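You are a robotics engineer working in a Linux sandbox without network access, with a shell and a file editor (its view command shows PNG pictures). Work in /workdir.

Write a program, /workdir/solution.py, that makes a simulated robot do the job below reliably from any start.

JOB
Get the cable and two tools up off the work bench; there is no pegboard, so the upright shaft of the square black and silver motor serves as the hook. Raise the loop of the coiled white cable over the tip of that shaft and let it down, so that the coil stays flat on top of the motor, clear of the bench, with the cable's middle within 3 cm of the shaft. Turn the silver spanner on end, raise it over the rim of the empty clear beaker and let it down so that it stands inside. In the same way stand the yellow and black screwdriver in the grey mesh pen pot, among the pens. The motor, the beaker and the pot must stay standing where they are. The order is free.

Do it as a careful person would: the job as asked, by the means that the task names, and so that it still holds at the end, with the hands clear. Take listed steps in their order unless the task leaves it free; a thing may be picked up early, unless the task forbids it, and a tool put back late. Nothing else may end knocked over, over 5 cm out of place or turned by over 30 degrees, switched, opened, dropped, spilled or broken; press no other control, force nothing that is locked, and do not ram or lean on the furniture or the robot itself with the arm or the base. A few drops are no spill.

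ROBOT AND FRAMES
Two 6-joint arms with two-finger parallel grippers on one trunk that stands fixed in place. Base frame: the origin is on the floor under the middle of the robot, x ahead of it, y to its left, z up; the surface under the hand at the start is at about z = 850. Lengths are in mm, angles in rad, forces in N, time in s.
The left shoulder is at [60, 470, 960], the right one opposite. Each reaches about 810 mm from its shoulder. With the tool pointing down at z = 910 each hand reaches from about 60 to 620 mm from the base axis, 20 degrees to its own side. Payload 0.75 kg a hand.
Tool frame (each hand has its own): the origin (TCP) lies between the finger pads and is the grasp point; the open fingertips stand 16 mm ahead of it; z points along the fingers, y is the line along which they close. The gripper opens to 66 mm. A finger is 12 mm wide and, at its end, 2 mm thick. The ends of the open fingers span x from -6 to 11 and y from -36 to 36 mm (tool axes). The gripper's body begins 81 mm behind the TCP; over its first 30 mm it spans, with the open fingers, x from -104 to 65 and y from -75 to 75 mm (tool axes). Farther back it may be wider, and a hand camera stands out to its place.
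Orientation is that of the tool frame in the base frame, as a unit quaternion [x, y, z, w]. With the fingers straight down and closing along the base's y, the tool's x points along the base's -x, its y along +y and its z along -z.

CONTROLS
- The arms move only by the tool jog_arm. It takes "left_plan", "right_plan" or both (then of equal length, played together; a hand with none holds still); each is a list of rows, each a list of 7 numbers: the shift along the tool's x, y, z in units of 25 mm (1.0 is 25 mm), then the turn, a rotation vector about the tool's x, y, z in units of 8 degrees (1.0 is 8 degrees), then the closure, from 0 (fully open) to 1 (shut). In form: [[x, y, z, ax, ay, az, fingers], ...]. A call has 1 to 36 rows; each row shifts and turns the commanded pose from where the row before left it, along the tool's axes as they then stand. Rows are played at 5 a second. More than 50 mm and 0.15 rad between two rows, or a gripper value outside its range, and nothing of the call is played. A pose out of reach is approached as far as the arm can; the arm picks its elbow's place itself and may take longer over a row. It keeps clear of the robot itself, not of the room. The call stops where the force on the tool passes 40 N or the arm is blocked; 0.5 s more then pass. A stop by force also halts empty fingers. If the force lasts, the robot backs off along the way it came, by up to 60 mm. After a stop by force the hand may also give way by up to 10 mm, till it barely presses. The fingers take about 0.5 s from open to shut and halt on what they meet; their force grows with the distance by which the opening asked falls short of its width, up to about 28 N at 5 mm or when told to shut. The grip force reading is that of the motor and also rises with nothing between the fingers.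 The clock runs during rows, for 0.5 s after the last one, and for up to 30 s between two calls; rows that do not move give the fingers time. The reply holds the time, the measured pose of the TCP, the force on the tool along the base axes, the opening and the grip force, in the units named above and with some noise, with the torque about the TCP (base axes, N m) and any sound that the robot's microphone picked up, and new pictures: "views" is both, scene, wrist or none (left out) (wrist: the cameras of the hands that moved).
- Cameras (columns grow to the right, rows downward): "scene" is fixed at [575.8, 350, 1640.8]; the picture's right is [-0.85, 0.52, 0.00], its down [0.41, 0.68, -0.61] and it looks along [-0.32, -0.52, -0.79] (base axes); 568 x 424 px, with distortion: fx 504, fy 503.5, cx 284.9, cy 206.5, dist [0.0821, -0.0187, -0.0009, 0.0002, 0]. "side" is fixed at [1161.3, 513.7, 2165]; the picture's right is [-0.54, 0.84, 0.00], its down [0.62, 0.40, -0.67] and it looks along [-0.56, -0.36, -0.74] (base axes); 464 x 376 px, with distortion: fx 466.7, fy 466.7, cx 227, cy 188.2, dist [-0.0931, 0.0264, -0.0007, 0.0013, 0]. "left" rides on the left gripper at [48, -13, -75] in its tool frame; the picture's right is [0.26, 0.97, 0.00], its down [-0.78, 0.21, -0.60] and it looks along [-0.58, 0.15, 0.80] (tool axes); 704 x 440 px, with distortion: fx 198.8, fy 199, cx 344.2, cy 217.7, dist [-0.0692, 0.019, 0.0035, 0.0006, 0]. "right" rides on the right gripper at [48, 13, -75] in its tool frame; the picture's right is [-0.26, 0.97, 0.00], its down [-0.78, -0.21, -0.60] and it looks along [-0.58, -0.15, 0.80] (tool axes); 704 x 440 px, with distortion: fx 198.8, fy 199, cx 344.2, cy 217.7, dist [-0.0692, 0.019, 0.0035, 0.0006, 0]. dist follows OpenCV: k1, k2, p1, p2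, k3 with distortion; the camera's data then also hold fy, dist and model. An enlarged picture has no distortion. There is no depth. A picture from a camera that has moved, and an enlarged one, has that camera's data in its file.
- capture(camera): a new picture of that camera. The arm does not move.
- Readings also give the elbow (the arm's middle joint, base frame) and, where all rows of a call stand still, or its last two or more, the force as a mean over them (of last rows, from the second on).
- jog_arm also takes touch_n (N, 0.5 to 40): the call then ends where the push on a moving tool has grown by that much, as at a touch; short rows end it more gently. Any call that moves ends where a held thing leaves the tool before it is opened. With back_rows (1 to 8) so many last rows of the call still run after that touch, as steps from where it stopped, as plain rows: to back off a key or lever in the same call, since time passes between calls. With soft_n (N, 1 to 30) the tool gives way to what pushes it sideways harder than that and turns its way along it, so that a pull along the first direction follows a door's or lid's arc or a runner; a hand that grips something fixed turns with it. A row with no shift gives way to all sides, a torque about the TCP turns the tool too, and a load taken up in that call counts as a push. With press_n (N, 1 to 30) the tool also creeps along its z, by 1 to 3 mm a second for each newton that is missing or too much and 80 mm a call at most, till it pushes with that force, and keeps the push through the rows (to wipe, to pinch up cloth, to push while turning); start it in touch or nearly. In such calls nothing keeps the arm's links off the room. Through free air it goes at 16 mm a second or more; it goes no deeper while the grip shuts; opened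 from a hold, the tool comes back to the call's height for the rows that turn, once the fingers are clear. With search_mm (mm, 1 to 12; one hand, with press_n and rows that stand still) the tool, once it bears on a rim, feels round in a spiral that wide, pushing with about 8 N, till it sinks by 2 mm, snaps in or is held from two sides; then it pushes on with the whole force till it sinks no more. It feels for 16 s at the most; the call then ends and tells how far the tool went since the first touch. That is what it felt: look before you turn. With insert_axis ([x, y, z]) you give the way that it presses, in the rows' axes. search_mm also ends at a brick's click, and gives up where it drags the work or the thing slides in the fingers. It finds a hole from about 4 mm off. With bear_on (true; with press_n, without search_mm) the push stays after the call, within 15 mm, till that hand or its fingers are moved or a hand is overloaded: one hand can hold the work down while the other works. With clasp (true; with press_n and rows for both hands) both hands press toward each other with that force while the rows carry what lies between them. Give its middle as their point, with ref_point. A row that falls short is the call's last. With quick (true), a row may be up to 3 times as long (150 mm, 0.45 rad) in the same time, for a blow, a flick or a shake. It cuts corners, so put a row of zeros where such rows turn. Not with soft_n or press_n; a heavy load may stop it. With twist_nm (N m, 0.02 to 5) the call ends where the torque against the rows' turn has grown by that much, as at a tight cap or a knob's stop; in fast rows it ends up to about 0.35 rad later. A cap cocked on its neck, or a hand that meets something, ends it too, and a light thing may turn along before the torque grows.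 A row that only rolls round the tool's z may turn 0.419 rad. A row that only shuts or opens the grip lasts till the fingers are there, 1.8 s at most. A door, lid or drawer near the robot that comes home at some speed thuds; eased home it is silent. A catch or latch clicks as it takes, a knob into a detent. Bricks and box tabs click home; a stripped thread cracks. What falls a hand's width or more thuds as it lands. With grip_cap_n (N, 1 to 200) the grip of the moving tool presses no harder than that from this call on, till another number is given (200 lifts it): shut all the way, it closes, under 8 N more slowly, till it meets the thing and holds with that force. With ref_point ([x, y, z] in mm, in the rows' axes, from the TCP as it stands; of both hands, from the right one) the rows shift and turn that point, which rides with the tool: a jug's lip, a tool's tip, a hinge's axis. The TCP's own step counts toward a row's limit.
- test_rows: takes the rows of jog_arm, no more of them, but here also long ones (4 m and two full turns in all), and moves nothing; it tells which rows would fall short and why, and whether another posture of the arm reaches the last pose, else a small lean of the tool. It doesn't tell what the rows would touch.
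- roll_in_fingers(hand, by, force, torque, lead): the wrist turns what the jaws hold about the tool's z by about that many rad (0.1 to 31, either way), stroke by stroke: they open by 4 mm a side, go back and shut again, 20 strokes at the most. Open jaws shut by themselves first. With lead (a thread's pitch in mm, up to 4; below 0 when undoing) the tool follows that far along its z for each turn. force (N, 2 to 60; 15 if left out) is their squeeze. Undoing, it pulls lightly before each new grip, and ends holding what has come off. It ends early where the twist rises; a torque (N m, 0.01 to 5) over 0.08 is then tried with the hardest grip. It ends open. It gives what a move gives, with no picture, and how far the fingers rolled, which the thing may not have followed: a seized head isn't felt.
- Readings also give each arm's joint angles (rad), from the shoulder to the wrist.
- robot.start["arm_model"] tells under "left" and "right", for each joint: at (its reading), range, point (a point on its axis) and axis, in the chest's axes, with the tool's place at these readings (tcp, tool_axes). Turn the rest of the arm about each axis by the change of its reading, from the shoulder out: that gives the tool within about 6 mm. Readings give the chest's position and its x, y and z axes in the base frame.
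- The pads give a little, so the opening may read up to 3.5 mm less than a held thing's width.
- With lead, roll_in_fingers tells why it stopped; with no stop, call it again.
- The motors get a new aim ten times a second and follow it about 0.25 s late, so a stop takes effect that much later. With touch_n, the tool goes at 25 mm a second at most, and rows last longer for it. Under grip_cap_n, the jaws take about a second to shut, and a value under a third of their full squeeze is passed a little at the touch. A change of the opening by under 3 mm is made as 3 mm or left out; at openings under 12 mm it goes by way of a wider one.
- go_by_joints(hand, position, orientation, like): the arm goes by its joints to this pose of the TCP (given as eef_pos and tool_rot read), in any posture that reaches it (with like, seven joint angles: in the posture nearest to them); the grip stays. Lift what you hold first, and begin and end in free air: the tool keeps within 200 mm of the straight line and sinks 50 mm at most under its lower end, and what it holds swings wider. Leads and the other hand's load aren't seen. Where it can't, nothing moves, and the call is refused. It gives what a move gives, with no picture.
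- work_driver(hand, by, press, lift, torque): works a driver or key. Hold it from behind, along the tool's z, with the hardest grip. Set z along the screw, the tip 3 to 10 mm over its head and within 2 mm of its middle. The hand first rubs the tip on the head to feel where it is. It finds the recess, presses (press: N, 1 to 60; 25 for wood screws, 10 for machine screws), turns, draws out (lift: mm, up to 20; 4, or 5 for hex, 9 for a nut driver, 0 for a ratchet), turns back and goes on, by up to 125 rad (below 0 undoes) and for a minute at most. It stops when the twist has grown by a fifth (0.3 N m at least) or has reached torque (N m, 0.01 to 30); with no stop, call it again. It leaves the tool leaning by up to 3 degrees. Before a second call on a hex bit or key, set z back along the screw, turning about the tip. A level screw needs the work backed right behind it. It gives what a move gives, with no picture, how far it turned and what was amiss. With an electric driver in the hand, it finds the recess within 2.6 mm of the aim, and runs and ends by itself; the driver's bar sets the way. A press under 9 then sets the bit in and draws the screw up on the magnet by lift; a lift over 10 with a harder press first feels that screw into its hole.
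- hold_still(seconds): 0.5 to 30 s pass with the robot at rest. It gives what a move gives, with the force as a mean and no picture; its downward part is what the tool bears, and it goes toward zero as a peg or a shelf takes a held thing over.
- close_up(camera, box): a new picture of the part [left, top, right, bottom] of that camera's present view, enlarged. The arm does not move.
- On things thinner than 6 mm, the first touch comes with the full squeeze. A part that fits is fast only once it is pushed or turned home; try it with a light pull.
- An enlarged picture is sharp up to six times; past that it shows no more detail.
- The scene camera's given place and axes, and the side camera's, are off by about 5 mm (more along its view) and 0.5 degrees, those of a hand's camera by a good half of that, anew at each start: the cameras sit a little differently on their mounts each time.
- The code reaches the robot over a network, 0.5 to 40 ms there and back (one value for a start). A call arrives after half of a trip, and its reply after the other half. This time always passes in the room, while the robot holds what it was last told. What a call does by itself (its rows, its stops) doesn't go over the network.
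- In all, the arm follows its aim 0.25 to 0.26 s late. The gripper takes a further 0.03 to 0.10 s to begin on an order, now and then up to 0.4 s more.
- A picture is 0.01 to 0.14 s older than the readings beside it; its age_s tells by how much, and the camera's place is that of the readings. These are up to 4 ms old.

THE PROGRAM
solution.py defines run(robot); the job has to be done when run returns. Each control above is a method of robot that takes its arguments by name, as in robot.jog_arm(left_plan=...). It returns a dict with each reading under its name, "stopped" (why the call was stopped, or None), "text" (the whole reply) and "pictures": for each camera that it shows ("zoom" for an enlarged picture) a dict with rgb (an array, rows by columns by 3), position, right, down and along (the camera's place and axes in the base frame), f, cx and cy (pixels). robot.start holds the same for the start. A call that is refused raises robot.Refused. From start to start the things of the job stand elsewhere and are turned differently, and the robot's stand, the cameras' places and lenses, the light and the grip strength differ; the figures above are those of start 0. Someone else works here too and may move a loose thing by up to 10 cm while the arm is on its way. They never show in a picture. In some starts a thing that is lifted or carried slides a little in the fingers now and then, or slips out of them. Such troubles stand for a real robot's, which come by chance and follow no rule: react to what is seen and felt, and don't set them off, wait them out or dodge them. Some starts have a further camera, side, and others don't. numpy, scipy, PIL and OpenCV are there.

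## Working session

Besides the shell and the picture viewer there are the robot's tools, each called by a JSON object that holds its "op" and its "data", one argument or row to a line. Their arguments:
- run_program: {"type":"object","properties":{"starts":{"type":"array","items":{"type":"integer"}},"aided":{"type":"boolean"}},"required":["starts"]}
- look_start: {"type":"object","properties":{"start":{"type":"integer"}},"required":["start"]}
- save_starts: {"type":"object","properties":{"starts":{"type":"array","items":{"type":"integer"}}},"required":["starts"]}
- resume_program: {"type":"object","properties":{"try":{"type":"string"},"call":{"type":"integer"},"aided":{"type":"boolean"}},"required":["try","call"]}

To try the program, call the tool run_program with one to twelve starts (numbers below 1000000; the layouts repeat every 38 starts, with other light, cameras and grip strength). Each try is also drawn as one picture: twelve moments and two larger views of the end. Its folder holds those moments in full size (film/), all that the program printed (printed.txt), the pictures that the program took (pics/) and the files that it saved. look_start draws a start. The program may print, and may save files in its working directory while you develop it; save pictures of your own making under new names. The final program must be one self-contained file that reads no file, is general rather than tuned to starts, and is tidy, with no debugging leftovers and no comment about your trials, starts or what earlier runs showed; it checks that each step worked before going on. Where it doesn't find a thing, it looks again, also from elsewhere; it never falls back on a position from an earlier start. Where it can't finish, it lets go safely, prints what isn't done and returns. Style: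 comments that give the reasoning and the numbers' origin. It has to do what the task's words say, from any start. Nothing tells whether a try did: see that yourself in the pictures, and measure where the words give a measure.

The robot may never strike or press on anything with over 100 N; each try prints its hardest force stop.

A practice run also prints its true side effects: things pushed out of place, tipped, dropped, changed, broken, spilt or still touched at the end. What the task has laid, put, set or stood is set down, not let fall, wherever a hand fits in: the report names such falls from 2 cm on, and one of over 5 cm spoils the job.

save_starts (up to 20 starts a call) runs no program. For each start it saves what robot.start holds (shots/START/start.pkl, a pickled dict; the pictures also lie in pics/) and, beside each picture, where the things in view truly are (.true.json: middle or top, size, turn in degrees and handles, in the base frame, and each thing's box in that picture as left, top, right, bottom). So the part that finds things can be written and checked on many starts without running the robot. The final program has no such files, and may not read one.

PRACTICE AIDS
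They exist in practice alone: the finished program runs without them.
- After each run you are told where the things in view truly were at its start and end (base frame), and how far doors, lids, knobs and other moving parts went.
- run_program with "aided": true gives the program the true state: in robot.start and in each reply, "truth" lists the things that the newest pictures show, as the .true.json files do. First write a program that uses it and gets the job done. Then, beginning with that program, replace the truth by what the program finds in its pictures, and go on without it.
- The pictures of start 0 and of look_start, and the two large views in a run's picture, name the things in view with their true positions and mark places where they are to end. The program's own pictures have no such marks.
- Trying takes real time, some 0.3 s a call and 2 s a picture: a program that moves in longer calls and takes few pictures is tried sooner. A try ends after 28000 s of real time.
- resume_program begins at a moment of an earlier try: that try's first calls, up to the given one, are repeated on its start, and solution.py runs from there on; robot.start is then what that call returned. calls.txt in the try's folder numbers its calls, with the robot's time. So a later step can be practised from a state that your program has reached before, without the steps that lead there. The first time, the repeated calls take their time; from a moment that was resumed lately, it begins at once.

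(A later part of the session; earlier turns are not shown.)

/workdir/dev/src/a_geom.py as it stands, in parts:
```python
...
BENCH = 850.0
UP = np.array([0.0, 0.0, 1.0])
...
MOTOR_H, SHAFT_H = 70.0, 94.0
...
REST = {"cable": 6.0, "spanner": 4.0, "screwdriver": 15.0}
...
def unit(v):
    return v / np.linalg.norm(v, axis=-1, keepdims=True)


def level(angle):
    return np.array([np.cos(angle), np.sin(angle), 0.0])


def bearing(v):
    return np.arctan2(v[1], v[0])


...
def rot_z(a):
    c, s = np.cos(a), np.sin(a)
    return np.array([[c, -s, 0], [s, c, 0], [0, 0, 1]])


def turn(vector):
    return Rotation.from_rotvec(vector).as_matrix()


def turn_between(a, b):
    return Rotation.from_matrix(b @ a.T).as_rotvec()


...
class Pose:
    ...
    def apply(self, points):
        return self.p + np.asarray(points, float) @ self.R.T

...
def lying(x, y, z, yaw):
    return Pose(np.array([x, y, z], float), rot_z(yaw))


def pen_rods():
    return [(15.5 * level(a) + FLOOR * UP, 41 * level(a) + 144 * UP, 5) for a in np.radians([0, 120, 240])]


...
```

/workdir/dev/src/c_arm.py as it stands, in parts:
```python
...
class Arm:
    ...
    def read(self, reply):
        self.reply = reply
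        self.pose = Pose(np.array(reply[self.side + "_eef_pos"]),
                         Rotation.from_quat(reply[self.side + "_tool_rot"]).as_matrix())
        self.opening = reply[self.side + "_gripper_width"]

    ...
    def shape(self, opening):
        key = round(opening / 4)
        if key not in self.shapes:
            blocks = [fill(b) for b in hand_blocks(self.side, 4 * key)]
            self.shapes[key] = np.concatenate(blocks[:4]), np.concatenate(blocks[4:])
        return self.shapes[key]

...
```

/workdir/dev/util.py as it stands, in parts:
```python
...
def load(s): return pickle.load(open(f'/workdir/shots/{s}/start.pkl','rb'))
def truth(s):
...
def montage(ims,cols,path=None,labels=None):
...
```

```bash
cd /workdir/dev; cat > src/b_see.py <<'E'
EDGE, EDGE_ACROSS, LIGHT, RIDGE, YELLOW, CAP = range(6)


class View:
    def __init__(self, picture, hidden=()):
        self.rgb = picture["rgb"]
        self.place = np.array(picture["position"], float)
        self.axes = np.array([picture[key] for key in ("right", "down", "along")], float)
        self.focal = np.array([picture["f"], picture.get("fy", picture["f"])])
        self.centre = np.array([picture["cx"], picture["cy"]])
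        self.dist = picture.get("dist", np.zeros(5))
        self.size = np.array(self.rgb.shape[1::-1])
        self.clear = np.full(self.rgb.shape[:2], 255, np.uint8)
        for block in hidden:
            pixels = self.project(block[(block - self.place) @ self.axes[2] > 8])
            pixels = pixels[pixels[:, 0] > -1e4]
            if len(pixels) > 2:
                cv2.fillConvexPoly(self.clear, cv2.convexHull(pixels.astype(np.int32)), 0)

    def project(self, points):
        seen = (np.asarray(points, float) - self.place) @ self.axes.T
        x, y = np.moveaxis(seen[..., :2] / np.maximum(seen[..., 2:], 1e-3), -1, 0)
        k1, k2, p1, p2, k3 = self.dist
        r2 = x * x + y * y
        gain = 1 + r2 * (k1 + r2 * (k2 + r2 * k3))
        bent = np.stack([x * gain + 2 * p1 * x * y + p2 * (r2 + 2 * x * x),
                         y * gain + 2 * p2 * x * y + p1 * (r2 + 2 * y * y)], -1)
        limit = 2.2 * ((self.size / 2 / self.focal) ** 2).sum()
        return np.where((r2 < limit)[..., None], self.centre + self.focal * bent, -1e5)


def blur(image, sigma):
    return cv2.GaussianBlur(image, (0, 0), sigma)


class Patch:
    def __init__(self, view, centre, radius, grain):
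        self.place = view.place
        along = unit(centre - view.place)
        right = unit(np.cross(view.axes[1], along))
        self.axes = np.array([right, np.cross(along, right), along])
        distance = np.linalg.norm(centre - view.place)
        self.focal, self.half = distance / grain, int(radius / grain)
        steps = np.arange(-self.half, self.half + 1) / self.focal
        rays = along + steps[None, :, None] * right + steps[:, None, None] * self.axes[1]
        pixels = view.project(view.place + rays).astype(np.float32)
        shrink = view.focal[0] / self.focal
        source = blur(view.rgb, 0.4 * shrink) if shrink > 1.3 else view.rgb
        rgb = cv2.remap(source, pixels, None, cv2.INTER_LINEAR, borderMode=cv2.BORDER_REPLICATE).astype(np.float32)
        clear = cv2.erode(cv2.remap(view.clear, pixels, None, cv2.INTER_NEAREST), np.ones((5, 5), np.uint8)) > 0
        clear[[0, -1]] = clear[:, [0, -1]] = False
        self.rgb, self.clear = rgb, clear
        self.cues = np.concatenate([cue * clear for cue in cues(rgb, clear, grain)]).astype(np.float32)

    def score(self, model, R, places):
        points, tangents = model.points @ R.T, model.tangents @ R.T
        rays = points + places.mean(0) - self.place
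        points = (points + model.offsets[:, None] * unit(np.cross(tangents, rays) + 1e-9)) @ self.axes.T
        rays, tangents = rays @ self.axes.T, tangents @ self.axes.T
        run = tangents[:, :2] * rays[:, 2:] - rays[:, :2] * tangents[:, 2:]
        double = 2 * np.arctan2(run[:, 1], run[:, 0])
        weights = model.weights * np.select([model.cues == EDGE, model.cues == EDGE_ACROSS],
                                            [-np.cos(double), -np.sin(double)], 1)
        origins, points = ((places - self.place) @ self.axes.T).astype(np.float32), points.astype(np.float32)
        scale = np.float32(self.focal) / np.maximum(origins[:, 2:] + points[:, 2], 1)
        u = (origins[:, :1] + points[:, 0]) * scale + self.half
        v = np.clip((origins[:, 1:2] + points[:, 1]) * scale + self.half, 0, 2 * self.half)
        v += (model.cues * (2 * self.half + 1)).astype(np.float32)
        return cv2.remap(self.cues, u, v, cv2.INTER_LINEAR) @ weights.astype(np.float32)


def cues(rgb, clear, grain):
    log = np.log(rgb + 12)
    seen = log[clear] if clear.any() else log[0]
    log = log - np.median(seen[::7] - seen[::7].mean(1, keepdims=True), 0)
    bright = log.mean(2)
    r, g, b = np.moveaxis(blur(log, 1.0), -1, 0)
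    fine = blur(bright, 0.7)
    gx, gy = (cv2.Sobel(fine, cv2.CV_32F, *order, scale=1 / 8) for order in ((1, 0), (0, 1)))
    xx, yy, xy = (blur(product, 0.9) for product in (gx * gx, gy * gy, gx * gy))
    energy = xx + yy + 0.02 ** 2
    light = np.tanh((fine - np.median(seen[::7].mean(1))) / 0.5)
    ridge = np.tanh((fine - blur(bright, 3 / grain)) / 0.06)
    yellow = np.clip((g - b - np.abs(r - g - 0.12) - 0.15) / 0.25, 0, 1)
    cap = np.clip((np.maximum(r - np.maximum(g, b), b - r) - 0.15) / 0.25, 0, 1)
    return (xx - yy) / energy, 2 * xy / energy, light, ridge, yellow, cap


def segment(a, b, count):
    points = np.linspace(a, b, count)
    return points, np.tile(unit(points[-1] - points[0]), (count, 1))


def circle(centre, radius, count, span=(0, 360)):
    angles = np.radians(span[0] + (np.arange(count) + 0.5) / count * (span[1] - span[0]))
    return (np.array([centre + radius * level(a) for a in angles]), np.array([level(a + np.pi / 2) for a in angles]))


class Model:
    def __init__(self, *parts):
        rows = []
        for (points, tangents), *marks in parts:
            for cue, offset, weight in marks:
                offsets = {-offset, offset}
                for channel, side in itertools.product((EDGE, EDGE_ACROSS) if cue == EDGE else (cue,), offsets):
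                    share = weight / len(points) / len(offsets)
                    rows += [(*p, *t, side, channel, share) for p, t in zip(points, tangents)]
        table = np.array(rows)
        self.points, self.tangents = table[:, :3], table[:, 3:6]
        self.offsets, self.cues = table[:, 6], table[:, 7].astype(int)
        self.weights = table[:, 8] / table[(self.cues != EDGE_ACROSS) & (table[:, 8] > 0), 8].sum()
        self.reach = np.hypot(*self.points[:, :2].T).max()


def square_sides(half, z, count):
    corners = [half * 2 ** 0.5 * level(a) + z * UP for a in np.radians([45, 135, 225, 315, 45])]
    sides = [segment(a + (b - a) / 6, b + (a - b) / 6, count) for a, b in zip(corners, corners[1:])]
    return tuple(np.concatenate(part) for part in zip(*sides))


MODELS = {
    "cable": Model(
        (circle((0, 0, 0), 30, 14, (-70, 250)), (EDGE, 5.5, 3), (LIGHT, 0, 4), (LIGHT, 10, -4)),
        (segment((57, 12.5, 0), (71, 12.5, 0), 2), (EDGE, 7, 0.3), (LIGHT, 0, 0.7), (LIGHT, 12, -0.7)),
        (segment((57, -12.5, 0), (71, -12.5, 0), 2), (EDGE, 5, 0.3), (LIGHT, 0, 0.7), (LIGHT, 11, -0.7))),
    "spanner": Model(
        (segment((-52, 7.5, 0), (60, 5.2, 0), 7), (EDGE, 0, 1.5)),
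        (segment((-52, -7.5, 0), (60, -5.2, 0), 7), (EDGE, 0, 1.5)),
        (segment((-52, 0, 0), (60, 0, 0), 6), (LIGHT, 2, 1.5), (LIGHT, 11, -1.5)),
        (circle((75.5, 0, 1), 8.5, 8, (-140, 140)), (EDGE, 0, 2), (RIDGE, 0, 1)),
        (circle((-72, 0, 0), 13.5, 3, (50, 145)), (EDGE, 0, 1), (RIDGE, 0, 0.3)),
        (circle((-72, 0, 0), 13.5, 3, (-145, -50)), (EDGE, 0, 1), (RIDGE, 0, 0.3))),
    "screwdriver": Model(
        (segment((-93, 0, 0), (-79, 0, 0), 2), (YELLOW, 7, 2), (YELLOW, 23, -2), (EDGE, 15.5, 0.5)),
        (segment((-55, 0, 0), (-30, 0, 0), 2), (YELLOW, 0, -2), (LIGHT, 6, -0.7), (EDGE, 17, 0.5)),
        (segment((-5, 0, 0), (3, 0, 0), 2), (YELLOW, 6, 2), (YELLOW, 21, -2), (EDGE, 14, 0.5)),
        (segment((-112, 0, 0), (22, 0, 0), 2), (YELLOW, 0, -2)),
        (segment((24, 0, 0), (96, 0, 0), 7), (EDGE, 2, 2.5))),
    "motor": Model(
        (square_sides(27, MOTOR_H - 1, 3), (EDGE, 0, 4)),
        (square_sides(21, MOTOR_H, 2), (LIGHT, 0, 4)),
        (square_sides(34, MOTOR_H - 4, 2), (LIGHT, 0, -4)),
        (square_sides(27, 3, 2), (EDGE, 0, 1)),
        (segment((0, 0, MOTOR_H + 5), (0, 0, SHAFT_H - 4), 2), (EDGE, 3.5, 0.7))),
    "beaker": Model(
        (circle((0, 0, 95), 34, 20), (EDGE, 0, 5), (RIDGE, 0, -3)),
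        (circle((0, 0, 2), 32, 12), (EDGE, 0, 1.5)),
        (segment((0, 0, 15), (0, 0, 80), 5), (EDGE, 32.5, 2))),
    "pot": Model(
        (circle((0, 0, 97), 39, 20), (EDGE, 0, 5), (RIDGE, 0, 3)),
        (circle((0, 0, 3), 39, 12), (EDGE, 0, 2), (RIDGE, 0, 1)),
        (segment((0, 0, 15), (0, 0, 80), 5), (EDGE, 38, 1))),
}
PERIOD = {"cable": 360, "spanner": 360, "screwdriver": 360, "motor": 90, "beaker": 0, "pot": 0}


def grid(spans, steps):
    axes = [np.arange(-int(span / step), int(span / step) + 1) * step for span, step in zip(spans, steps)]
    return np.stack(np.meshgrid(*axes, indexing="ij"), -1).reshape(-1, len(axes))


def fit(patches, model, pose, shift, twist, step=3.0, doubt=0.0):
    spans = np.array([*shift, *twist], float)
    steps = step * np.array([1, 1, 1, *[1 / model.reach] * 3])
    best, window = np.zeros(6), spans
    for _ in range(3):
        moves, turns = best[:3] + grid(window[:3], steps[:3]), best[3:] + grid(window[3:], steps[3:])
        scores = np.array([sum(patch.score(model, turn(t) @ pose.R, pose.p + moves) for patch in patches)
                           for t in turns]) / len(patches)
        away = (((moves / (spans[:3] + 1e-9)) ** 2).sum(1), ((turns / (spans[3:] + 1e-9)) ** 2).sum(1))
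        k, n = np.unravel_index(np.argmax(scores - doubt * (away[0] + away[1][:, None])), scores.shape)
        best = np.concatenate([moves[n], turns[k]])
        window, steps = 1.01 * steps * (spans > 0), steps / 2
    return float(scores[k, n]), Pose(pose.p + best[:3], turn(best[3:]) @ pose.R)


def candidates(patch, name, centres, reach, count):
    model, found = MODELS[name], []
    step = 4.0 / model.reach
    yaws = np.linspace(0, np.radians(PERIOD[name]), int(np.radians(PERIOD[name]) / step / 1.5) + 1, endpoint=False)
    for centre in centres:
        places = centre + grid((reach, reach, 0), (4, 4, 1))
        scores = np.array([patch.score(model, rot_z(yaw), places) for yaw in yaws])
        best, turned = scores.max(0), scores.argmax(0)
        for _ in range(3):
            n = best.argmax()
            found.append((best[n], Pose(places[n], rot_z(yaws[turned[n]]))))
            best[np.linalg.norm(places - places[n], axis=1) < 20] = -1
    found.sort(key=lambda item: -item[0])
    twist = (0, 0, 2 * step if PERIOD[name] else 0)
    return sorted((fit([patch], model, pose, (4, 4, 0), twist, 2.0) for _, pose in found[:count]), key=lambda item: -item[0])
E
cat > mod.py <<'E'
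import types,sys,os
def build(*parts):
    m=types.ModuleType('m'); sys.modules['m']=m
    src=''.join(open(f'/workdir/dev/src/{f}.py').read()+'\n\n' for f in parts)
    open('/workdir/tmp/_m%d.py'%os.getpid(),'w').write(src); exec(compile(src,'/workdir/tmp/_m%d.py'%os.getpid(),'exec'),m.__dict__); return m
NAMES={'coiled cable':'cable','servo motor':'motor','spanner':'spanner','cross screwdriver':'screwdriver','lab beaker':'beaker','pen pot':'pot'}
E
cat > evglob.py <<'E'
import os; os.environ['OPENBLAS_NUM_THREADS']='1'
import time,sys,multiprocessing as mp
from util import *
from mod import *
build('a_geom','b_see'); from m import *
cv2.setNumThreads(1)
def tpose(T,n):
    k=[k for k,v in NAMES.items() if v==n][0]
    if k not in T: return None
    t=T[k]; y=np.radians(t['yaw']); off={'cable':-21.5,'beaker':2}.get(n,0)
    return lying(t['centre'][0]+off*np.cos(y),t['centre'][1]+off*np.sin(y),BENCH+REST.get(n,0),y+(np.pi if n=='spanner' else 0))
def one(a):
    s,cam,names=a; S=load(s); T=truth(s); t0=time.time()
    vis={NAMES.get(t['name']) for t in json.load(open(f'/workdir/shots/{s}/pics/000_{cam}.true.json'))['things']}
    P=Patch(View(S['pictures'][cam]),np.array([410,-60,890.]),640,1.8); out={}
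    for n in names:
        tp=tpose(T,n)
        cen=[np.array([x,y,BENCH+REST.get(n,0)]) for x in(290,430,570) for y in np.arange(-490,400,140)]
        C=candidates(P,n,cen,70,12)
        good=[c for c in C if tp is not None and np.linalg.norm(c[1].p-tp.p)<25]; bad=[c for c in C if not any(c is g for g in good)]
        out[n]=(n in vis,good[0][0] if good else 0,bad[0][0] if bad else 0,(good[0][1].p-tp.p)[:2] if good else None,np.degrees(turn_between(tp.R,good[0][1].R)[2]) if good else 0,bad[0][1].p[:2] if bad else None)
    return s,cam,out,time.time()-t0
if __name__=='__main__':
    names=sys.argv[1].split(','); cams=sys.argv[2].split(','); starts=eval(sys.argv[3])
    with mp.Pool(2) as p: R=p.map(one,[(s,c,names) for s in starts for c in cams])
    pickle.dump(R,open('/workdir/tmp/ev.pkl','wb'))
    print('time',np.mean([r[3] for r in R]))
    for n in names:
        for cam in cams:
            r=[(s,o[n]) for s,c,o,_ in R if c==cam and o[n][0]]
            g=np.array([o[1] for _,o in r]); b=np.array([o[2] for _,o in r]); e=np.array([o[3] for _,o in r if o[3] is not None])
            per=PERIOD[n] or 1; ye=np.array([(o[4]+per/2)%per-per/2 for _,o in r])
            print(n,cam,len(r),'true',np.percentile(g,[0,10,50,100]).round(2),'false',np.percentile(b,[50,90,100]).round(2),'err',np.linalg.norm(e,axis=1).mean().round(1),np.linalg.norm(e,axis=1).max().round(1),'yaw',np.median(ye).round(1),np.sort(np.abs(ye))[-3:].round())
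            print('   weak:',[(s,round(o[1],2),round(o[2],2),o[5].round().astype(int).tolist()) for s,o in r if o[1]<o[2]+0.08])
E
python3 evglob.py cable,spanner,screwdriver,motor,beaker,pot scene "range(0,38,4)"
```

```text
time 5.810531234741211
cable scene 10 true [0.   0.68 0.92 1.09] false [0.42 0.52 0.95] err 13.5 19.2 yaw 1.4 [2. 3. 5.]
   weak: [(36, 0, 0.95, [230, -72])]
spanner scene 10 true [0.   0.   0.65 0.79] false [0.55 0.62 0.65] err 13.8 20.4 yaw -0.1 [1. 1. 2.]
   weak: [(4, 0.57, 0.55, [628, -316]), (20, 0.59, 0.51, [228, -86]), (28, 0, 0.65, [224, -331]), (36, 0, 0.55, [266, -319])]
screwdriver scene 10 true [0.   0.63 0.84 0.92] false [0.62 0.84 0.91] err 14.3 23.9 yaw 0.1 [2. 3. 5.]
   weak: [(16, 0.89, 0.84, [298, 194]), (20, 0, 0.91, [308, 188])]
motor scene 10 true [0.79 0.82 0.92 0.97] false [0.61 0.69 0.73] err 10.9 24.0 yaw -0.8 [4. 5. 5.]
   weak: []
beaker scene 10 true [0.   0.5  0.85 0.97] false [0.69 0.81 0.84] err 10.2 15.1 yaw 0.0 [0. 0. 0.]
   weak: [(0, 0.68, 0.81, [404, -28]), (4, 0.55, 0.56, [437, -51]), (16, 0.82, 0.74, [460, 16]), (36, 0, 0.84, [390, -260])]
pot scene 10 true [0.45 0.46 0.52 0.63] false [0.4  0.49 0.5 ] err 11.9 23.3 yaw 0.0 [0. 0. 0.]
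   weak: [(8, 0.45, 0.4, [411, -224]), (12, 0.5, 0.49, [437, -234]), (20, 0.54, 0.5, [424, -206]), (28, 0.51, 0.47, [404, -254]), (36, 0.46, 0.47, [392, -256])]
```

```bash
cd /workdir/dev; sed -i 's/-tp.p)<25\]/-tp.p)<40]/' evglob.py; cat > dbg.py <<'E'
import numpy as np, cv2
from m import *
def pix(P,pts):
    d=(pts-P.place)@P.axes.T; return d[...,:2]/d[...,2:]*P.focal+P.half
def overlay(P,model,pose,k=3,cues_=(0,2,3)):
    im=cv2.resize(np.clip(P.rgb*1.2,0,255).astype(np.uint8),None,fx=k,fy=k,interpolation=cv2.INTER_CUBIC); 
    if model is not None:
        pts=pose.apply(model.points); t=model.tangents@pose.R.T; pts=pts+model.offsets[:,None]*unit(np.cross(t,pts-P.place)+1e-9)
        for (u,v),c,w in zip(pix(P,pts),model.cues,model.weights):
            if c==1: continue
            col=(0,255,0) if c==0 else ((255,0,0) if w>0 else (0,80,255))
            cv2.circle(im,(int((u+.5)*k),int((v+.5)*k)),1,col,-1)
    n=2*P.half+1; out=[im]
    for c in cues_:
        f=P.cues[c*n:(c+1)*n]
        if c==0:
            g=P.cues[n:2*n]; x=cv2.cvtColor(np.dstack([(np.degrees(np.arctan2(g,f))%360)/2,np.full_like(f,255),255*np.hypot(f,g)]).astype(np.uint8),cv2.COLOR_HSV2RGB)
        else: x=np.dstack([((f+1)*127.5).astype(np.uint8)]*3)
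        out.append(cv2.resize(x,None,fx=k,fy=k,interpolation=cv2.INTER_NEAREST))
    return np.hstack(out)
E
python3 - <<'E'
from evglob import *
from dbg import *
ims=[]
for s,n in ((8,'pot'),(12,'pot'),(36,'pot'),(0,'beaker'),(4,'beaker'),(17,'beaker'),(4,'spanner'),(20,'spanner')):
    S=load(s); tp=tpose(truth(s),n); P=Patch(View(S['pictures']['scene']),tp.p+(50 if n!='spanner' else 0)*UP,110,1.8)
    sc,po=fit([P],MODELS[n],tp,(30,30,0),(0,0,0.1*(n=='spanner')))
    o=overlay(P,MODELS[n],po,2,(0,3)); cv2.putText(o,'%d %.2f'%(s,sc),(3,14),0,.5,(255,255,0)); ims.append(o)
montage(ims,2,'/workdir/tmp/a.png')
E
```

```text
(no output)
```

View /workdir/tmp/a.png

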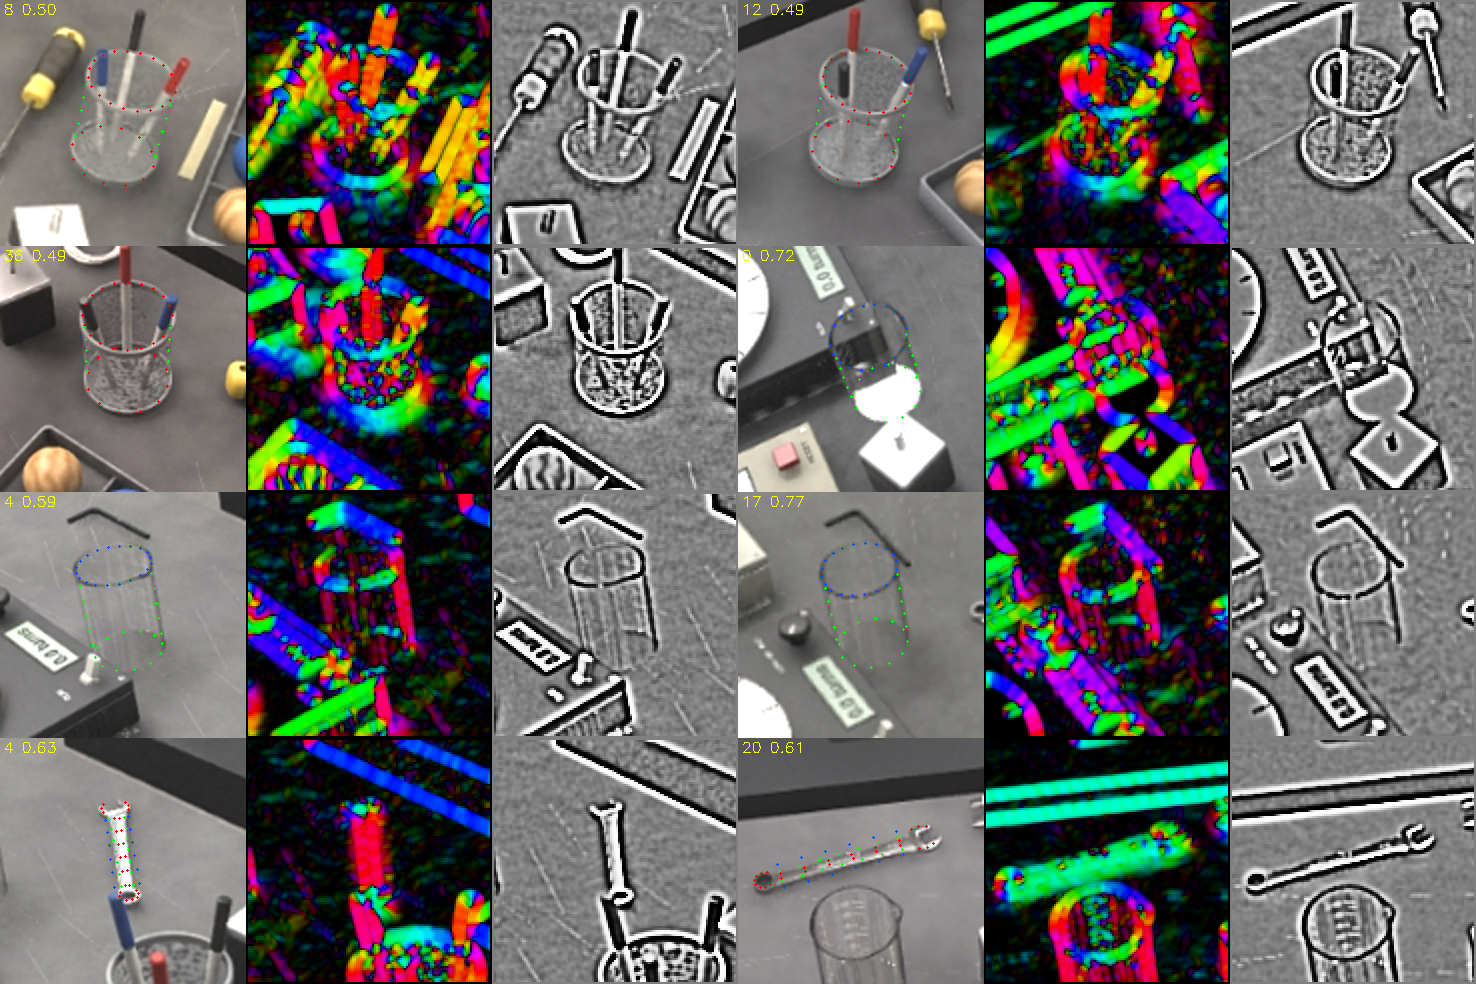

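```bash
cd /workdir/dev; python3 - <<'E'
s=open('src/b_see.py').read()
s=s.replace("EDGE, EDGE_ACROSS, LIGHT, RIDGE, YELLOW, CAP = range(6)","EDGE, EDGE_ACROSS, LIGHT, SHINE, SHADE, YELLOW, CAP = range(7)")
s=s.replace("""    ridge = np.tanh((fine - blur(bright, 3 / grain)) / 0.06)
""","""    disc = cv2.getStructuringElement(cv2.MORPH_ELLIPSE, (2 * round(4 / grain) + 1,) * 2)
    shine, shade = (np.tanh(cv2.morphologyEx(fine, hat, disc) / 0.1) for hat in (cv2.MORPH_TOPHAT, cv2.MORPH_BLACKHAT))
""").replace("light, ridge, yellow","light, shine, shade, yellow")
a=s.index("MODELS = {"); b=s.index("PERIOD =")
s=s[:a]+'''def joined(*lines):
    return tuple(np.concatenate(part) for part in zip(*lines))


def pens(low, high, count):
    return joined(*(segment(a + low * (b - a), a + high * (b - a), count) for a, b, _ in pen_rods()))


MODELS = {
    "cable": Model(
        (circle((0, 0, 0), 30, 14, (-70, 250)), (EDGE, 5.5, 3), (LIGHT, 0, 4), (LIGHT, 10, -4)),
        (joined(segment((57, 12.5, 0), (71, 12.5, 0), 2), segment((57, -12.5, 0), (71, -12.5, 0), 2)),
         (EDGE, 6, 0.6), (LIGHT, 0, 1.4), (LIGHT, 12, -1.4))),
    "spanner": Model(
        (joined(segment((-52, 7.5, 0), (60, 5.2, 0), 7), segment((-52, -7.5, 0), (60, -5.2, 0), 7)), (EDGE, 0, 3), (SHINE, 0, 0.5)),
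        (segment((-52, 0, 0), (60, 0, 0), 6), (LIGHT, 2, 1.5), (LIGHT, 11, -1.5), (EDGE, 19, -1)),
        (joined(segment((-115, 0, 0), (-97, 0, 0), 2), segment((97, 0, 0), (115, 0, 0), 2)), (EDGE, 5, -1)),
        (circle((75.5, 0, 1), 8.5, 8, (-140, 140)), (EDGE, 0, 2), (SHINE, 0, 1)),
        (circle((75.5, 0, 1), 2, 2), (SHINE, 0, -0.5), (SHADE, 0, 0.5)),
        (joined(circle((-72, 0, 0), 12.5, 3, (50, 145)), circle((-72, 0, 0), 12.5, 3, (-145, -50))), (EDGE, 0, 1), (SHINE, 0, 0.6), (LIGHT, 0, 0.5))),
    "screwdriver": Model(
        (segment((-93, 0, 0), (-79, 0, 0), 2), (YELLOW, 7, 2), (YELLOW, 23, -2)),
        (segment((-55, 0, 0), (-30, 0, 0), 2), (YELLOW, 0, -2), (LIGHT, 6, -0.7)),
        (segment((-5, 0, 0), (3, 0, 0), 2), (YELLOW, 6, 2), (YELLOW, 21, -2)),
        (segment((-112, 0, 0), (22, 0, 0), 2), (YELLOW, 0, -2)),
        (segment((-85, 0, 0), (0, 0, 0), 5), (EDGE, 16, 1.5)),
        (segment((24, 0, 0), (96, 0, 0), 7), (EDGE, 2, 2.5))),
    "motor": Model(
        (square_sides(27, MOTOR_H - 1, 3), (EDGE, 0, 4)),
        (square_sides(21, MOTOR_H, 2), (LIGHT, 0, 4)),
        (square_sides(34, MOTOR_H - 4, 2), (LIGHT, 0, -4)),
        (square_sides(27, 3, 2), (EDGE, 0, 1)),
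        (square_sides(24, 35, 2), (LIGHT, 0, -1)),
        (segment((0, 0, MOTOR_H + 5), (0, 0, SHAFT_H - 4), 2), (EDGE, 3.5, 0.7), (SHADE, 3, 0.5))),
    "beaker": Model(
        (circle((0, 0, 95), 34, 24), (EDGE, 0, 4), (SHADE, 0, 4), (SHADE, 4, -3), (SHINE, 0, -1)),
        (circle((0, 0, 2), 32, 12), (EDGE, 0, 1.5)),
        (segment((0, 0, 15), (0, 0, 80), 5), (EDGE, 32.5, 2), (SHADE, 32.5, 1))),
    "pot": Model(
        (circle((0, 0, 97), 39, 20), (EDGE, 0, 3), (SHINE, 0, 3), (SHINE, 4.5, -2)),
        (circle((0, 0, 3), 39, 12), (EDGE, 0, 2), (SHINE, 0, 1)),
        (pens(0.8, 0.95, 2), (CAP, 0, 3), (CAP, 10, -3), (EDGE, 4, 1), (LIGHT, 0, -1)),
        (pens(0.25, 0.65, 3), (EDGE, 3, 1), (LIGHT, 0, 1), (LIGHT, 8, -1))),
}
'''+s[b:].replace('"pot": 0','"pot": 120')
s=s.replace("""    sides = [segment(a + (b - a) / 6, b + (a - b) / 6, count) for a, b in zip(corners, corners[1:])]
    return tuple(np.concatenate(part) for part in zip(*sides))""","""    return joined(*(segment(a + (b - a) / 6, b + (a - b) / 6, count) for a, b in zip(corners, corners[1:])))""")
s=s.replace("""        rows = []
        for (points""","""        rows, self.marks = [], []
        for (points""").replace("""                offsets = {-offset, offset}
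""","""                offsets = {-offset, offset}
                self.marks.append((cue, offset, weight))
""").replace("channel, share) for","channel, share, len(self.marks) - 1) for").replace("        self.reach =","        self.part = table[:, 9].astype(int)\n        self.reach =")
open('src/b_see.py','w').write(s)
e=open('evglob.py').read()
e=e.replace("    return lying(t['centre'][0]+off","    if n=='pot': y=bearing(np.array(list(T['pens'])[0])-np.array(t['centre'])) if 'pens' in T else 0\n    return lying(t['centre'][0]+off")
e=e.replace("        out[n]=(","        feats=[(any(c is g for g in good[:1]),features(P,MODELS[n],c[1]),c[1].p) for c in good[:1]+bad]\n        out[n]=(").replace("if bad else None)","if bad else None,feats)")
e=e.replace("def one(a):","""import copy
def features(P,M,pose):
    f=[]
    for k,mk in enumerate(M.marks):
        m=copy.copy(M); w=np.where(M.part==k,M.weights,0); m.weights=w/w[M.cues!=EDGE_ACROSS].sum(); f.append(P.score(m,pose.R,pose.p[None])[0])
    return np.array(f)
def one(a):""")
open('evglob.py','w').write(e)
E
cat > tune.py <<'E'
from evglob import *
from scipy.optimize import minimize
R=pickle.load(open(sys.argv[1] if sys.argv[1:] else '/workdir/tmp/ev.pkl','rb')); CN=['EDGE','X','LIGHT','SHINE','SHADE','YELLOW','CAP']
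for n in R[0][2]:
    M=MODELS[n]; F=[f for r in R if r[2][n][0] for f in r[2][n][6]]; X=np.array([f[1] for f in F]); y=np.array([f[0] for f in F])*2.-1
    w0=np.array([m[2] for m in M.marks],float); w0=w0/w0[w0>0].sum(); cw=np.where(y>0,3,1)
    def loss(p): return (cw*np.logaddexp(0,-y*14*(X@p[:-1]-p[-1]))).sum()+60*((p[:-1]-w0)**2).sum()
    p=minimize(loss,np.append(w0,.6)).x; sc=p[:-1][p[:-1]>0].sum()
    print(n,'thr',round(p[-1]/sc,2))
    for m,a,b,t,f in zip(M.marks,w0,p/sc,X[y>0].T,X[y<0].T): print('   %-6s %4.1f  w %5.2f -> %5.2f   true %5.2f±%.2f false %5.2f±%.2f'%(CN[m[0]],m[1],a,b,t.mean(),t.std(),f.mean(),f.std()))
    for w in(w0,p[:-1]/sc): s=X@w; print('   true',np.sort(s[y>0])[:8].round(2),np.median(s[y>0]).round(2),'false',np.sort(s[y<0])[::-1][:8].round(2))
E
time python3 evglob.py cable,spanner,screwdriver,motor,beaker,pot scene,side "range(40)"; python3 tune.py
```

```text
time 7.536551371216774
cable scene 40 true [0.75 0.85 0.93 1.13] false [0.41 0.47 0.51] err 11.2 31.8 yaw 1.2 [3. 3. 5.]
   weak: []
cable side 40 true [0.64 0.82 0.92 1.13] false [0.39 0.46 0.5 ] err 7.4 18.7 yaw 0.4 [2. 2. 3.]
   weak: []
spanner scene 40 true [0.5  0.54 0.67 0.79] false [0.48 0.51 0.53] err 12.2 39.6 yaw -0.3 [  4.   5. 180.]
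   weak: [(3, 0.55, 0.47, [595, 412]), (5, 0.5, 0.49, [524, 123]), (25, 0.52, 0.52, [496, 194]), (29, 0.53, 0.5, [488, 196]), (35, 0.54, 0.47, [542, 61])]
spanner side 40 true [0.   0.41 0.71 0.8 ] false [0.49 0.51 0.53] err 7.9 21.6 yaw -0.1 [  3.   3. 176.]
   weak: [(4, 0.4, 0.51, [640, 364]), (9, 0.54, 0.51, [586, -246]), (10, 0.56, 0.5, [612, -206]), (12, 0.41, 0.47, [557, 72]), (15, 0.44, 0.52, [544, 146]), (18, 0, 0.44, [532, -525]), (23, 0, 0.5, [628, -40]), (25, 0.49, 0.49, [338, 189]), (36, 0.35, 0.41, [224, -123])]
screwdriver scene 40 true [0.53 0.78 0.9  0.98] false [0.65 0.79 0.9 ] err 13.6 36.9 yaw 0.3 [7. 7. 8.]
   weak: [(1, 0.8, 0.86, [250, 237]), (5, 0.53, 0.55, [217, 110]), (16, 0.9, 0.83, [298, 194]), (33, 0.9, 0.85, [252, 98]), (34, 0.93, 0.9, [262, 281])]
screwdriver side 40 true [0.   0.63 0.85 0.97] false [0.64 0.77 0.86] err 12.2 25.3 yaw 0.4 [5. 6. 7.]
   weak: [(1, 0.88, 0.86, [239, 235]), (7, 0.69, 0.64, [242, 128]), (8, 0.68, 0.61, [322, 325]), (9, 0.73, 0.77, [248, 288]), (17, 0.77, 0.78, [492, 387]), (23, 0.49, 0.48, [510, -347]), (26, 0.63, 0.64, [342, 212]), (30, 0, 0.55, [222, -208]), (39, 0.83, 0.85, [257, 234])]
motor scene 40 true [0.72 0.85 0.9  1.05] false [0.54 0.64 0.72] err 9.2 24.0 yaw -0.5 [4. 4. 5.]
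   weak: []
motor side 40 true [0.65 0.8  0.9  1.08] false [0.53 0.59 0.69] err 6.1 16.4 yaw 0.3 [2. 3. 3.]
   weak: [(33, 0.65, 0.59, [343, 20])]
beaker scene 39 true [0.44 0.49 0.62 0.75] false [0.38 0.42 0.43] err 10.1 26.3 yaw 0.0 [0. 0. 0.]
   weak: [(0, 0.49, 0.41, [404, -26]), (30, 0.46, 0.43, [572, -192]), (37, 0.47, 0.42, [455, 66])]
beaker side 39 true [0.28 0.34 0.53 0.77] false [0.36 0.41 0.43] err 6.2 17.2 yaw 0.0 [0. 0. 0.]
   weak: [(0, 0.34, 0.43, [552, -52]), (3, 0.38, 0.4, [594, 216]), (4, 0.28, 0.31, [302, -179]), (6, 0.33, 0.41, [570, 170]), (10, 0.36, 0.33, [478, -82]), (14, 0.46, 0.4, [566, 65]), (18, 0.32, 0.36, [640, -522]), (25, 0.37, 0.3, [316, -72]), (31, 0.3, 0.41, [372, 96])]
pot scene 40 true [0.53 0.54 0.59 0.66] false [0.25 0.3  0.34] err 9.2 21.3 yaw -0.0 [5. 6. 6.]
   weak: []
pot side 40 true [0.33 0.48 0.55 0.63] false [0.25 0.28 0.3 ] err 6.3 15.6 yaw -0.0 [5. 5. 5.]
   weak: []
cable thr 0.64
   EDGE    5.5  w  0.33 ->  0.31   true  0.87±0.09 false  0.33±0.12
   LIGHT   0.0  w  0.44 ->  0.37   true  0.79±0.10 false  0.33±0.29
   LIGHT  10.0  w -0.44 -> -0.36   true -0.20±0.16 false  0.03±0.29
   EDGE    6.0  w  0.07 ->  0.13   true  0.88±0.08 false  0.38±0.24
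   LIGHT   0.0  w  0.16 ->  0.19   true  0.90±0.04 false  0.34±0.33
   LIGHT  12.0  w -0.16 -> -0.08   true  0.01±0.21 false -0.09±0.32
   true [0.64 0.75 0.75 0.77 0.79 0.79 0.8  0.82] 0.93 false [0.51 0.51 0.5  0.48 0.48 0.47 0.47 0.47]
   true [0.68 0.75 0.77 0.79 0.81 0.82 0.83 0.83] 0.93 false [0.53 0.53 0.5  0.49 0.49 0.48 0.47 0.47]
spanner thr 0.53
   EDGE    0.0  w  0.28 ->  0.16   true  0.86±0.13 false  0.67±0.17
   SHINE   0.0  w  0.05 ->  0.10   true  0.25±0.15 false  0.19±0.10
   LIGHT   2.0  w  0.14 ->  0.20   true  0.73±0.19 false  0.26±0.28
   LIGHT  11.0  w -0.14 ->  0.02   true  0.21±0.14 false -0.06±0.25
   EDGE   19.0  w -0.09 -> -0.05   true  0.17±0.14 false  0.16±0.18
   EDGE    5.0  w -0.09 -> -0.05   true -0.08±0.17 false -0.00±0.24
   EDGE    0.0  w  0.19 ->  0.21   true  0.68±0.13 false  0.45±0.17
   SHINE   0.0  w  0.09 -> -0.01   true  0.72±0.30 false  0.41±0.25
   SHINE   0.0  w -0.05 -> -0.03   true  0.02±0.05 false  0.08±0.15
   SHADE   0.0  w  0.05 ->  0.13   true  0.89±0.17 false  0.56±0.37
   EDGE    0.0  w  0.09 ->  0.03   true  0.42±0.19 false  0.29±0.24
   SHINE   0.0  w  0.06 ->  0.13   true  0.69±0.21 false  0.22±0.19
   LIGHT   0.0  w  0.05 ->  0.02   true  0.55±0.23 false  0.24±0.31
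   true [0.35 0.4  0.41 0.44 0.49 0.5  0.5  0.52] 0.69 false [0.53 0.53 0.53 0.52 0.52 0.52 0.52 0.51]
   true [0.49 0.49 0.5  0.51 0.52 0.52 0.54 0.55] 0.69 false [0.55 0.54 0.52 0.51 0.51 0.5  0.5  0.5 ]
screwdriver thr 0.65
   YELLOW  7.0  w  0.25 ->  0.14   true  0.76±0.25 false  0.19±0.37
   YELLOW 23.0  w -0.25 -> -0.19   true  0.00±0.00 false  0.00±0.00
   YELLOW  0.0  w -0.25 -> -0.18   true  0.00±0.00 false  0.00±0.00
   LIGHT   6.0  w -0.09 ->  0.04   true -0.41±0.15 false -0.72±0.32
   YELLOW  6.0  w  0.25 ->  0.38   true  0.95±0.13 false  0.10±0.28
   YELLOW 21.0  w -0.25 -> -0.21   true  0.00±0.00 false  0.00±0.04
   YELLOW  0.0  w -0.25 -> -0.08   true  0.01±0.06 false  0.00±0.01
   EDGE   16.0  w  0.19 ->  0.05   true  0.66±0.12 false  0.70±0.20
   EDGE    2.0  w  0.31 ->  0.38   true  0.82±0.14 false  0.82±0.26
   true [0.49 0.53 0.61 0.63 0.63 0.68 0.68 0.69] 0.87 false [0.9  0.9  0.86 0.86 0.85 0.85 0.83 0.78]
   true [0.44 0.51 0.58 0.58 0.65 0.65 0.66 0.68] 0.82 false [0.8  0.79 0.79 0.75 0.75 0.75 0.74 0.72]
motor thr 0.59
   EDGE    0.0  w  0.39 ->  0.32   true  0.95±0.06 false  0.44±0.14
   LIGHT   0.0  w  0.39 ->  0.32   true  0.90±0.06 false  0.33±0.32
   LIGHT   0.0  w -0.39 -> -0.19   true -0.13±0.15 false -0.25±0.27
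   EDGE    0.0  w  0.10 ->  0.13   true  0.37±0.15 false  0.09±0.14
   LIGHT   0.0  w -0.10 -> -0.12   true -0.18±0.15 false -0.06±0.31
   EDGE    3.5  w  0.07 ->  0.14   true  0.60±0.16 false -0.01±0.36
   SHADE   3.0  w  0.05 ->  0.09   true  0.54±0.13 false  0.16±0.17
   true [0.65 0.68 0.72 0.74 0.76 0.79 0.81 0.82] 0.9 false [0.72 0.69 0.67 0.66 0.66 0.66 0.65 0.64]
   true [0.61 0.64 0.68 0.68 0.73 0.73 0.74 0.74] 0.83 false [0.49 0.49 0.49 0.48 0.48 0.47 0.47 0.46]
beaker thr 0.44
   EDGE    0.0  w  0.32 ->  0.17   true  0.63±0.12 false  0.45±0.17
   SHADE   0.0  w  0.32 ->  0.50   true  0.68±0.13 false  0.29±0.12
   SHADE   4.0  w -0.24 -> -0.19   true  0.15±0.04 false  0.15±0.07
   SHINE   0.0  w -0.08 -> -0.10   true  0.05±0.06 false  0.12±0.07
   EDGE    0.0  w  0.12 ->  0.12   true  0.34±0.18 false  0.17±0.20
   EDGE   32.5  w  0.16 ->  0.17   true  0.63±0.15 false  0.37±0.26
   SHADE  32.5  w  0.08 ->  0.04   true  0.57±0.24 false  0.24±0.13
   true [0.28 0.3  0.32 0.33 0.34 0.36 0.37 0.38] 0.59 false [0.43 0.43 0.43 0.43 0.43 0.43 0.42 0.42]
   true [0.3  0.31 0.32 0.36 0.37 0.38 0.39 0.4 ] 0.62 false [0.44 0.44 0.43 0.43 0.43 0.42 0.42 0.42]
pot thr 0.42
   EDGE    0.0  w  0.20 ->  0.15   true  0.63±0.11 false  0.37±0.18
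   SHINE   0.0  w  0.20 ->  0.22   true  0.67±0.11 false  0.22±0.11
   SHINE   4.5  w -0.13 -> -0.07   true  0.13±0.05 false  0.12±0.06
   EDGE    0.0  w  0.13 ->  0.15   true  0.59±0.08 false  0.22±0.23
   SHINE   0.0  w  0.07 ->  0.02   true  0.22±0.11 false  0.18±0.12
   CAP     0.0  w  0.20 ->  0.16   true  0.63±0.08 false  0.19±0.23
   CAP    10.0  w -0.20 -> -0.12   true  0.01±0.04 false  0.07±0.13
   EDGE    4.0  w  0.07 ->  0.10   true  0.53±0.12 false  0.17±0.19
   LIGHT   0.0  w -0.07 -> -0.11   true -0.54±0.13 false -0.28±0.26
   EDGE    3.0  w  0.07 ->  0.11   true  0.33±0.12 false  0.06±0.19
   LIGHT   0.0  w  0.07 ->  0.08   true  0.19±0.32 false -0.06±0.28
   LIGHT   8.0  w -0.07 -> -0.01   true  0.08±0.17 false -0.11±0.26
   true [0.33 0.4  0.45 0.47 0.48 0.48 0.49 0.49] 0.57 false [0.34 0.33 0.33 0.32 0.3  0.3  0.3  0.3 ]
   true [0.44 0.48 0.49 0.51 0.52 0.52 0.52 0.52] 0.6 false [0.37 0.36 0.35 0.34 0.34 0.32 0.32 0.31]
real	5m2.651s
user	9m57.088s
sys	0m2.152s
```

```bash
cd /workdir/dev; python3 - <<'E'
from evglob import *
from dbg import *
ims=[]
for s,cam,n in ((1,'scene','screwdriver'),(5,'scene','screwdriver'),(33,'scene','screwdriver'),(34,'scene','screwdriver'),(23,'side','screwdriver'),(30,'side','screwdriver'),(9,'side','screwdriver'),(17,'side','screwdriver'),(5,'scene','spanner'),(25,'scene','spanner'),(29,'scene','spanner'),(3,'scene','spanner'),(12,'side','spanner'),(18,'side','spanner'),(23,'side','spanner')):
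    S=load(s); tp=tpose(truth(s),n); P=Patch(View(S['pictures'][cam]),tp.p,120,1.8)
    sc,po=fit([P],MODELS[n],tp,(35,35,0),(0,0,0.1))
    o=overlay(P,MODELS[n],po,2,(5,) if n=='screwdriver' else (3,)); cv2.putText(o,'%d %s %.2f'%(s,cam,sc),(3,14),0,.5,(255,255,0)); ims.append(o)
montage(ims,3,'/workdir/tmp/a.png')
E
```

```text
(no output)
```

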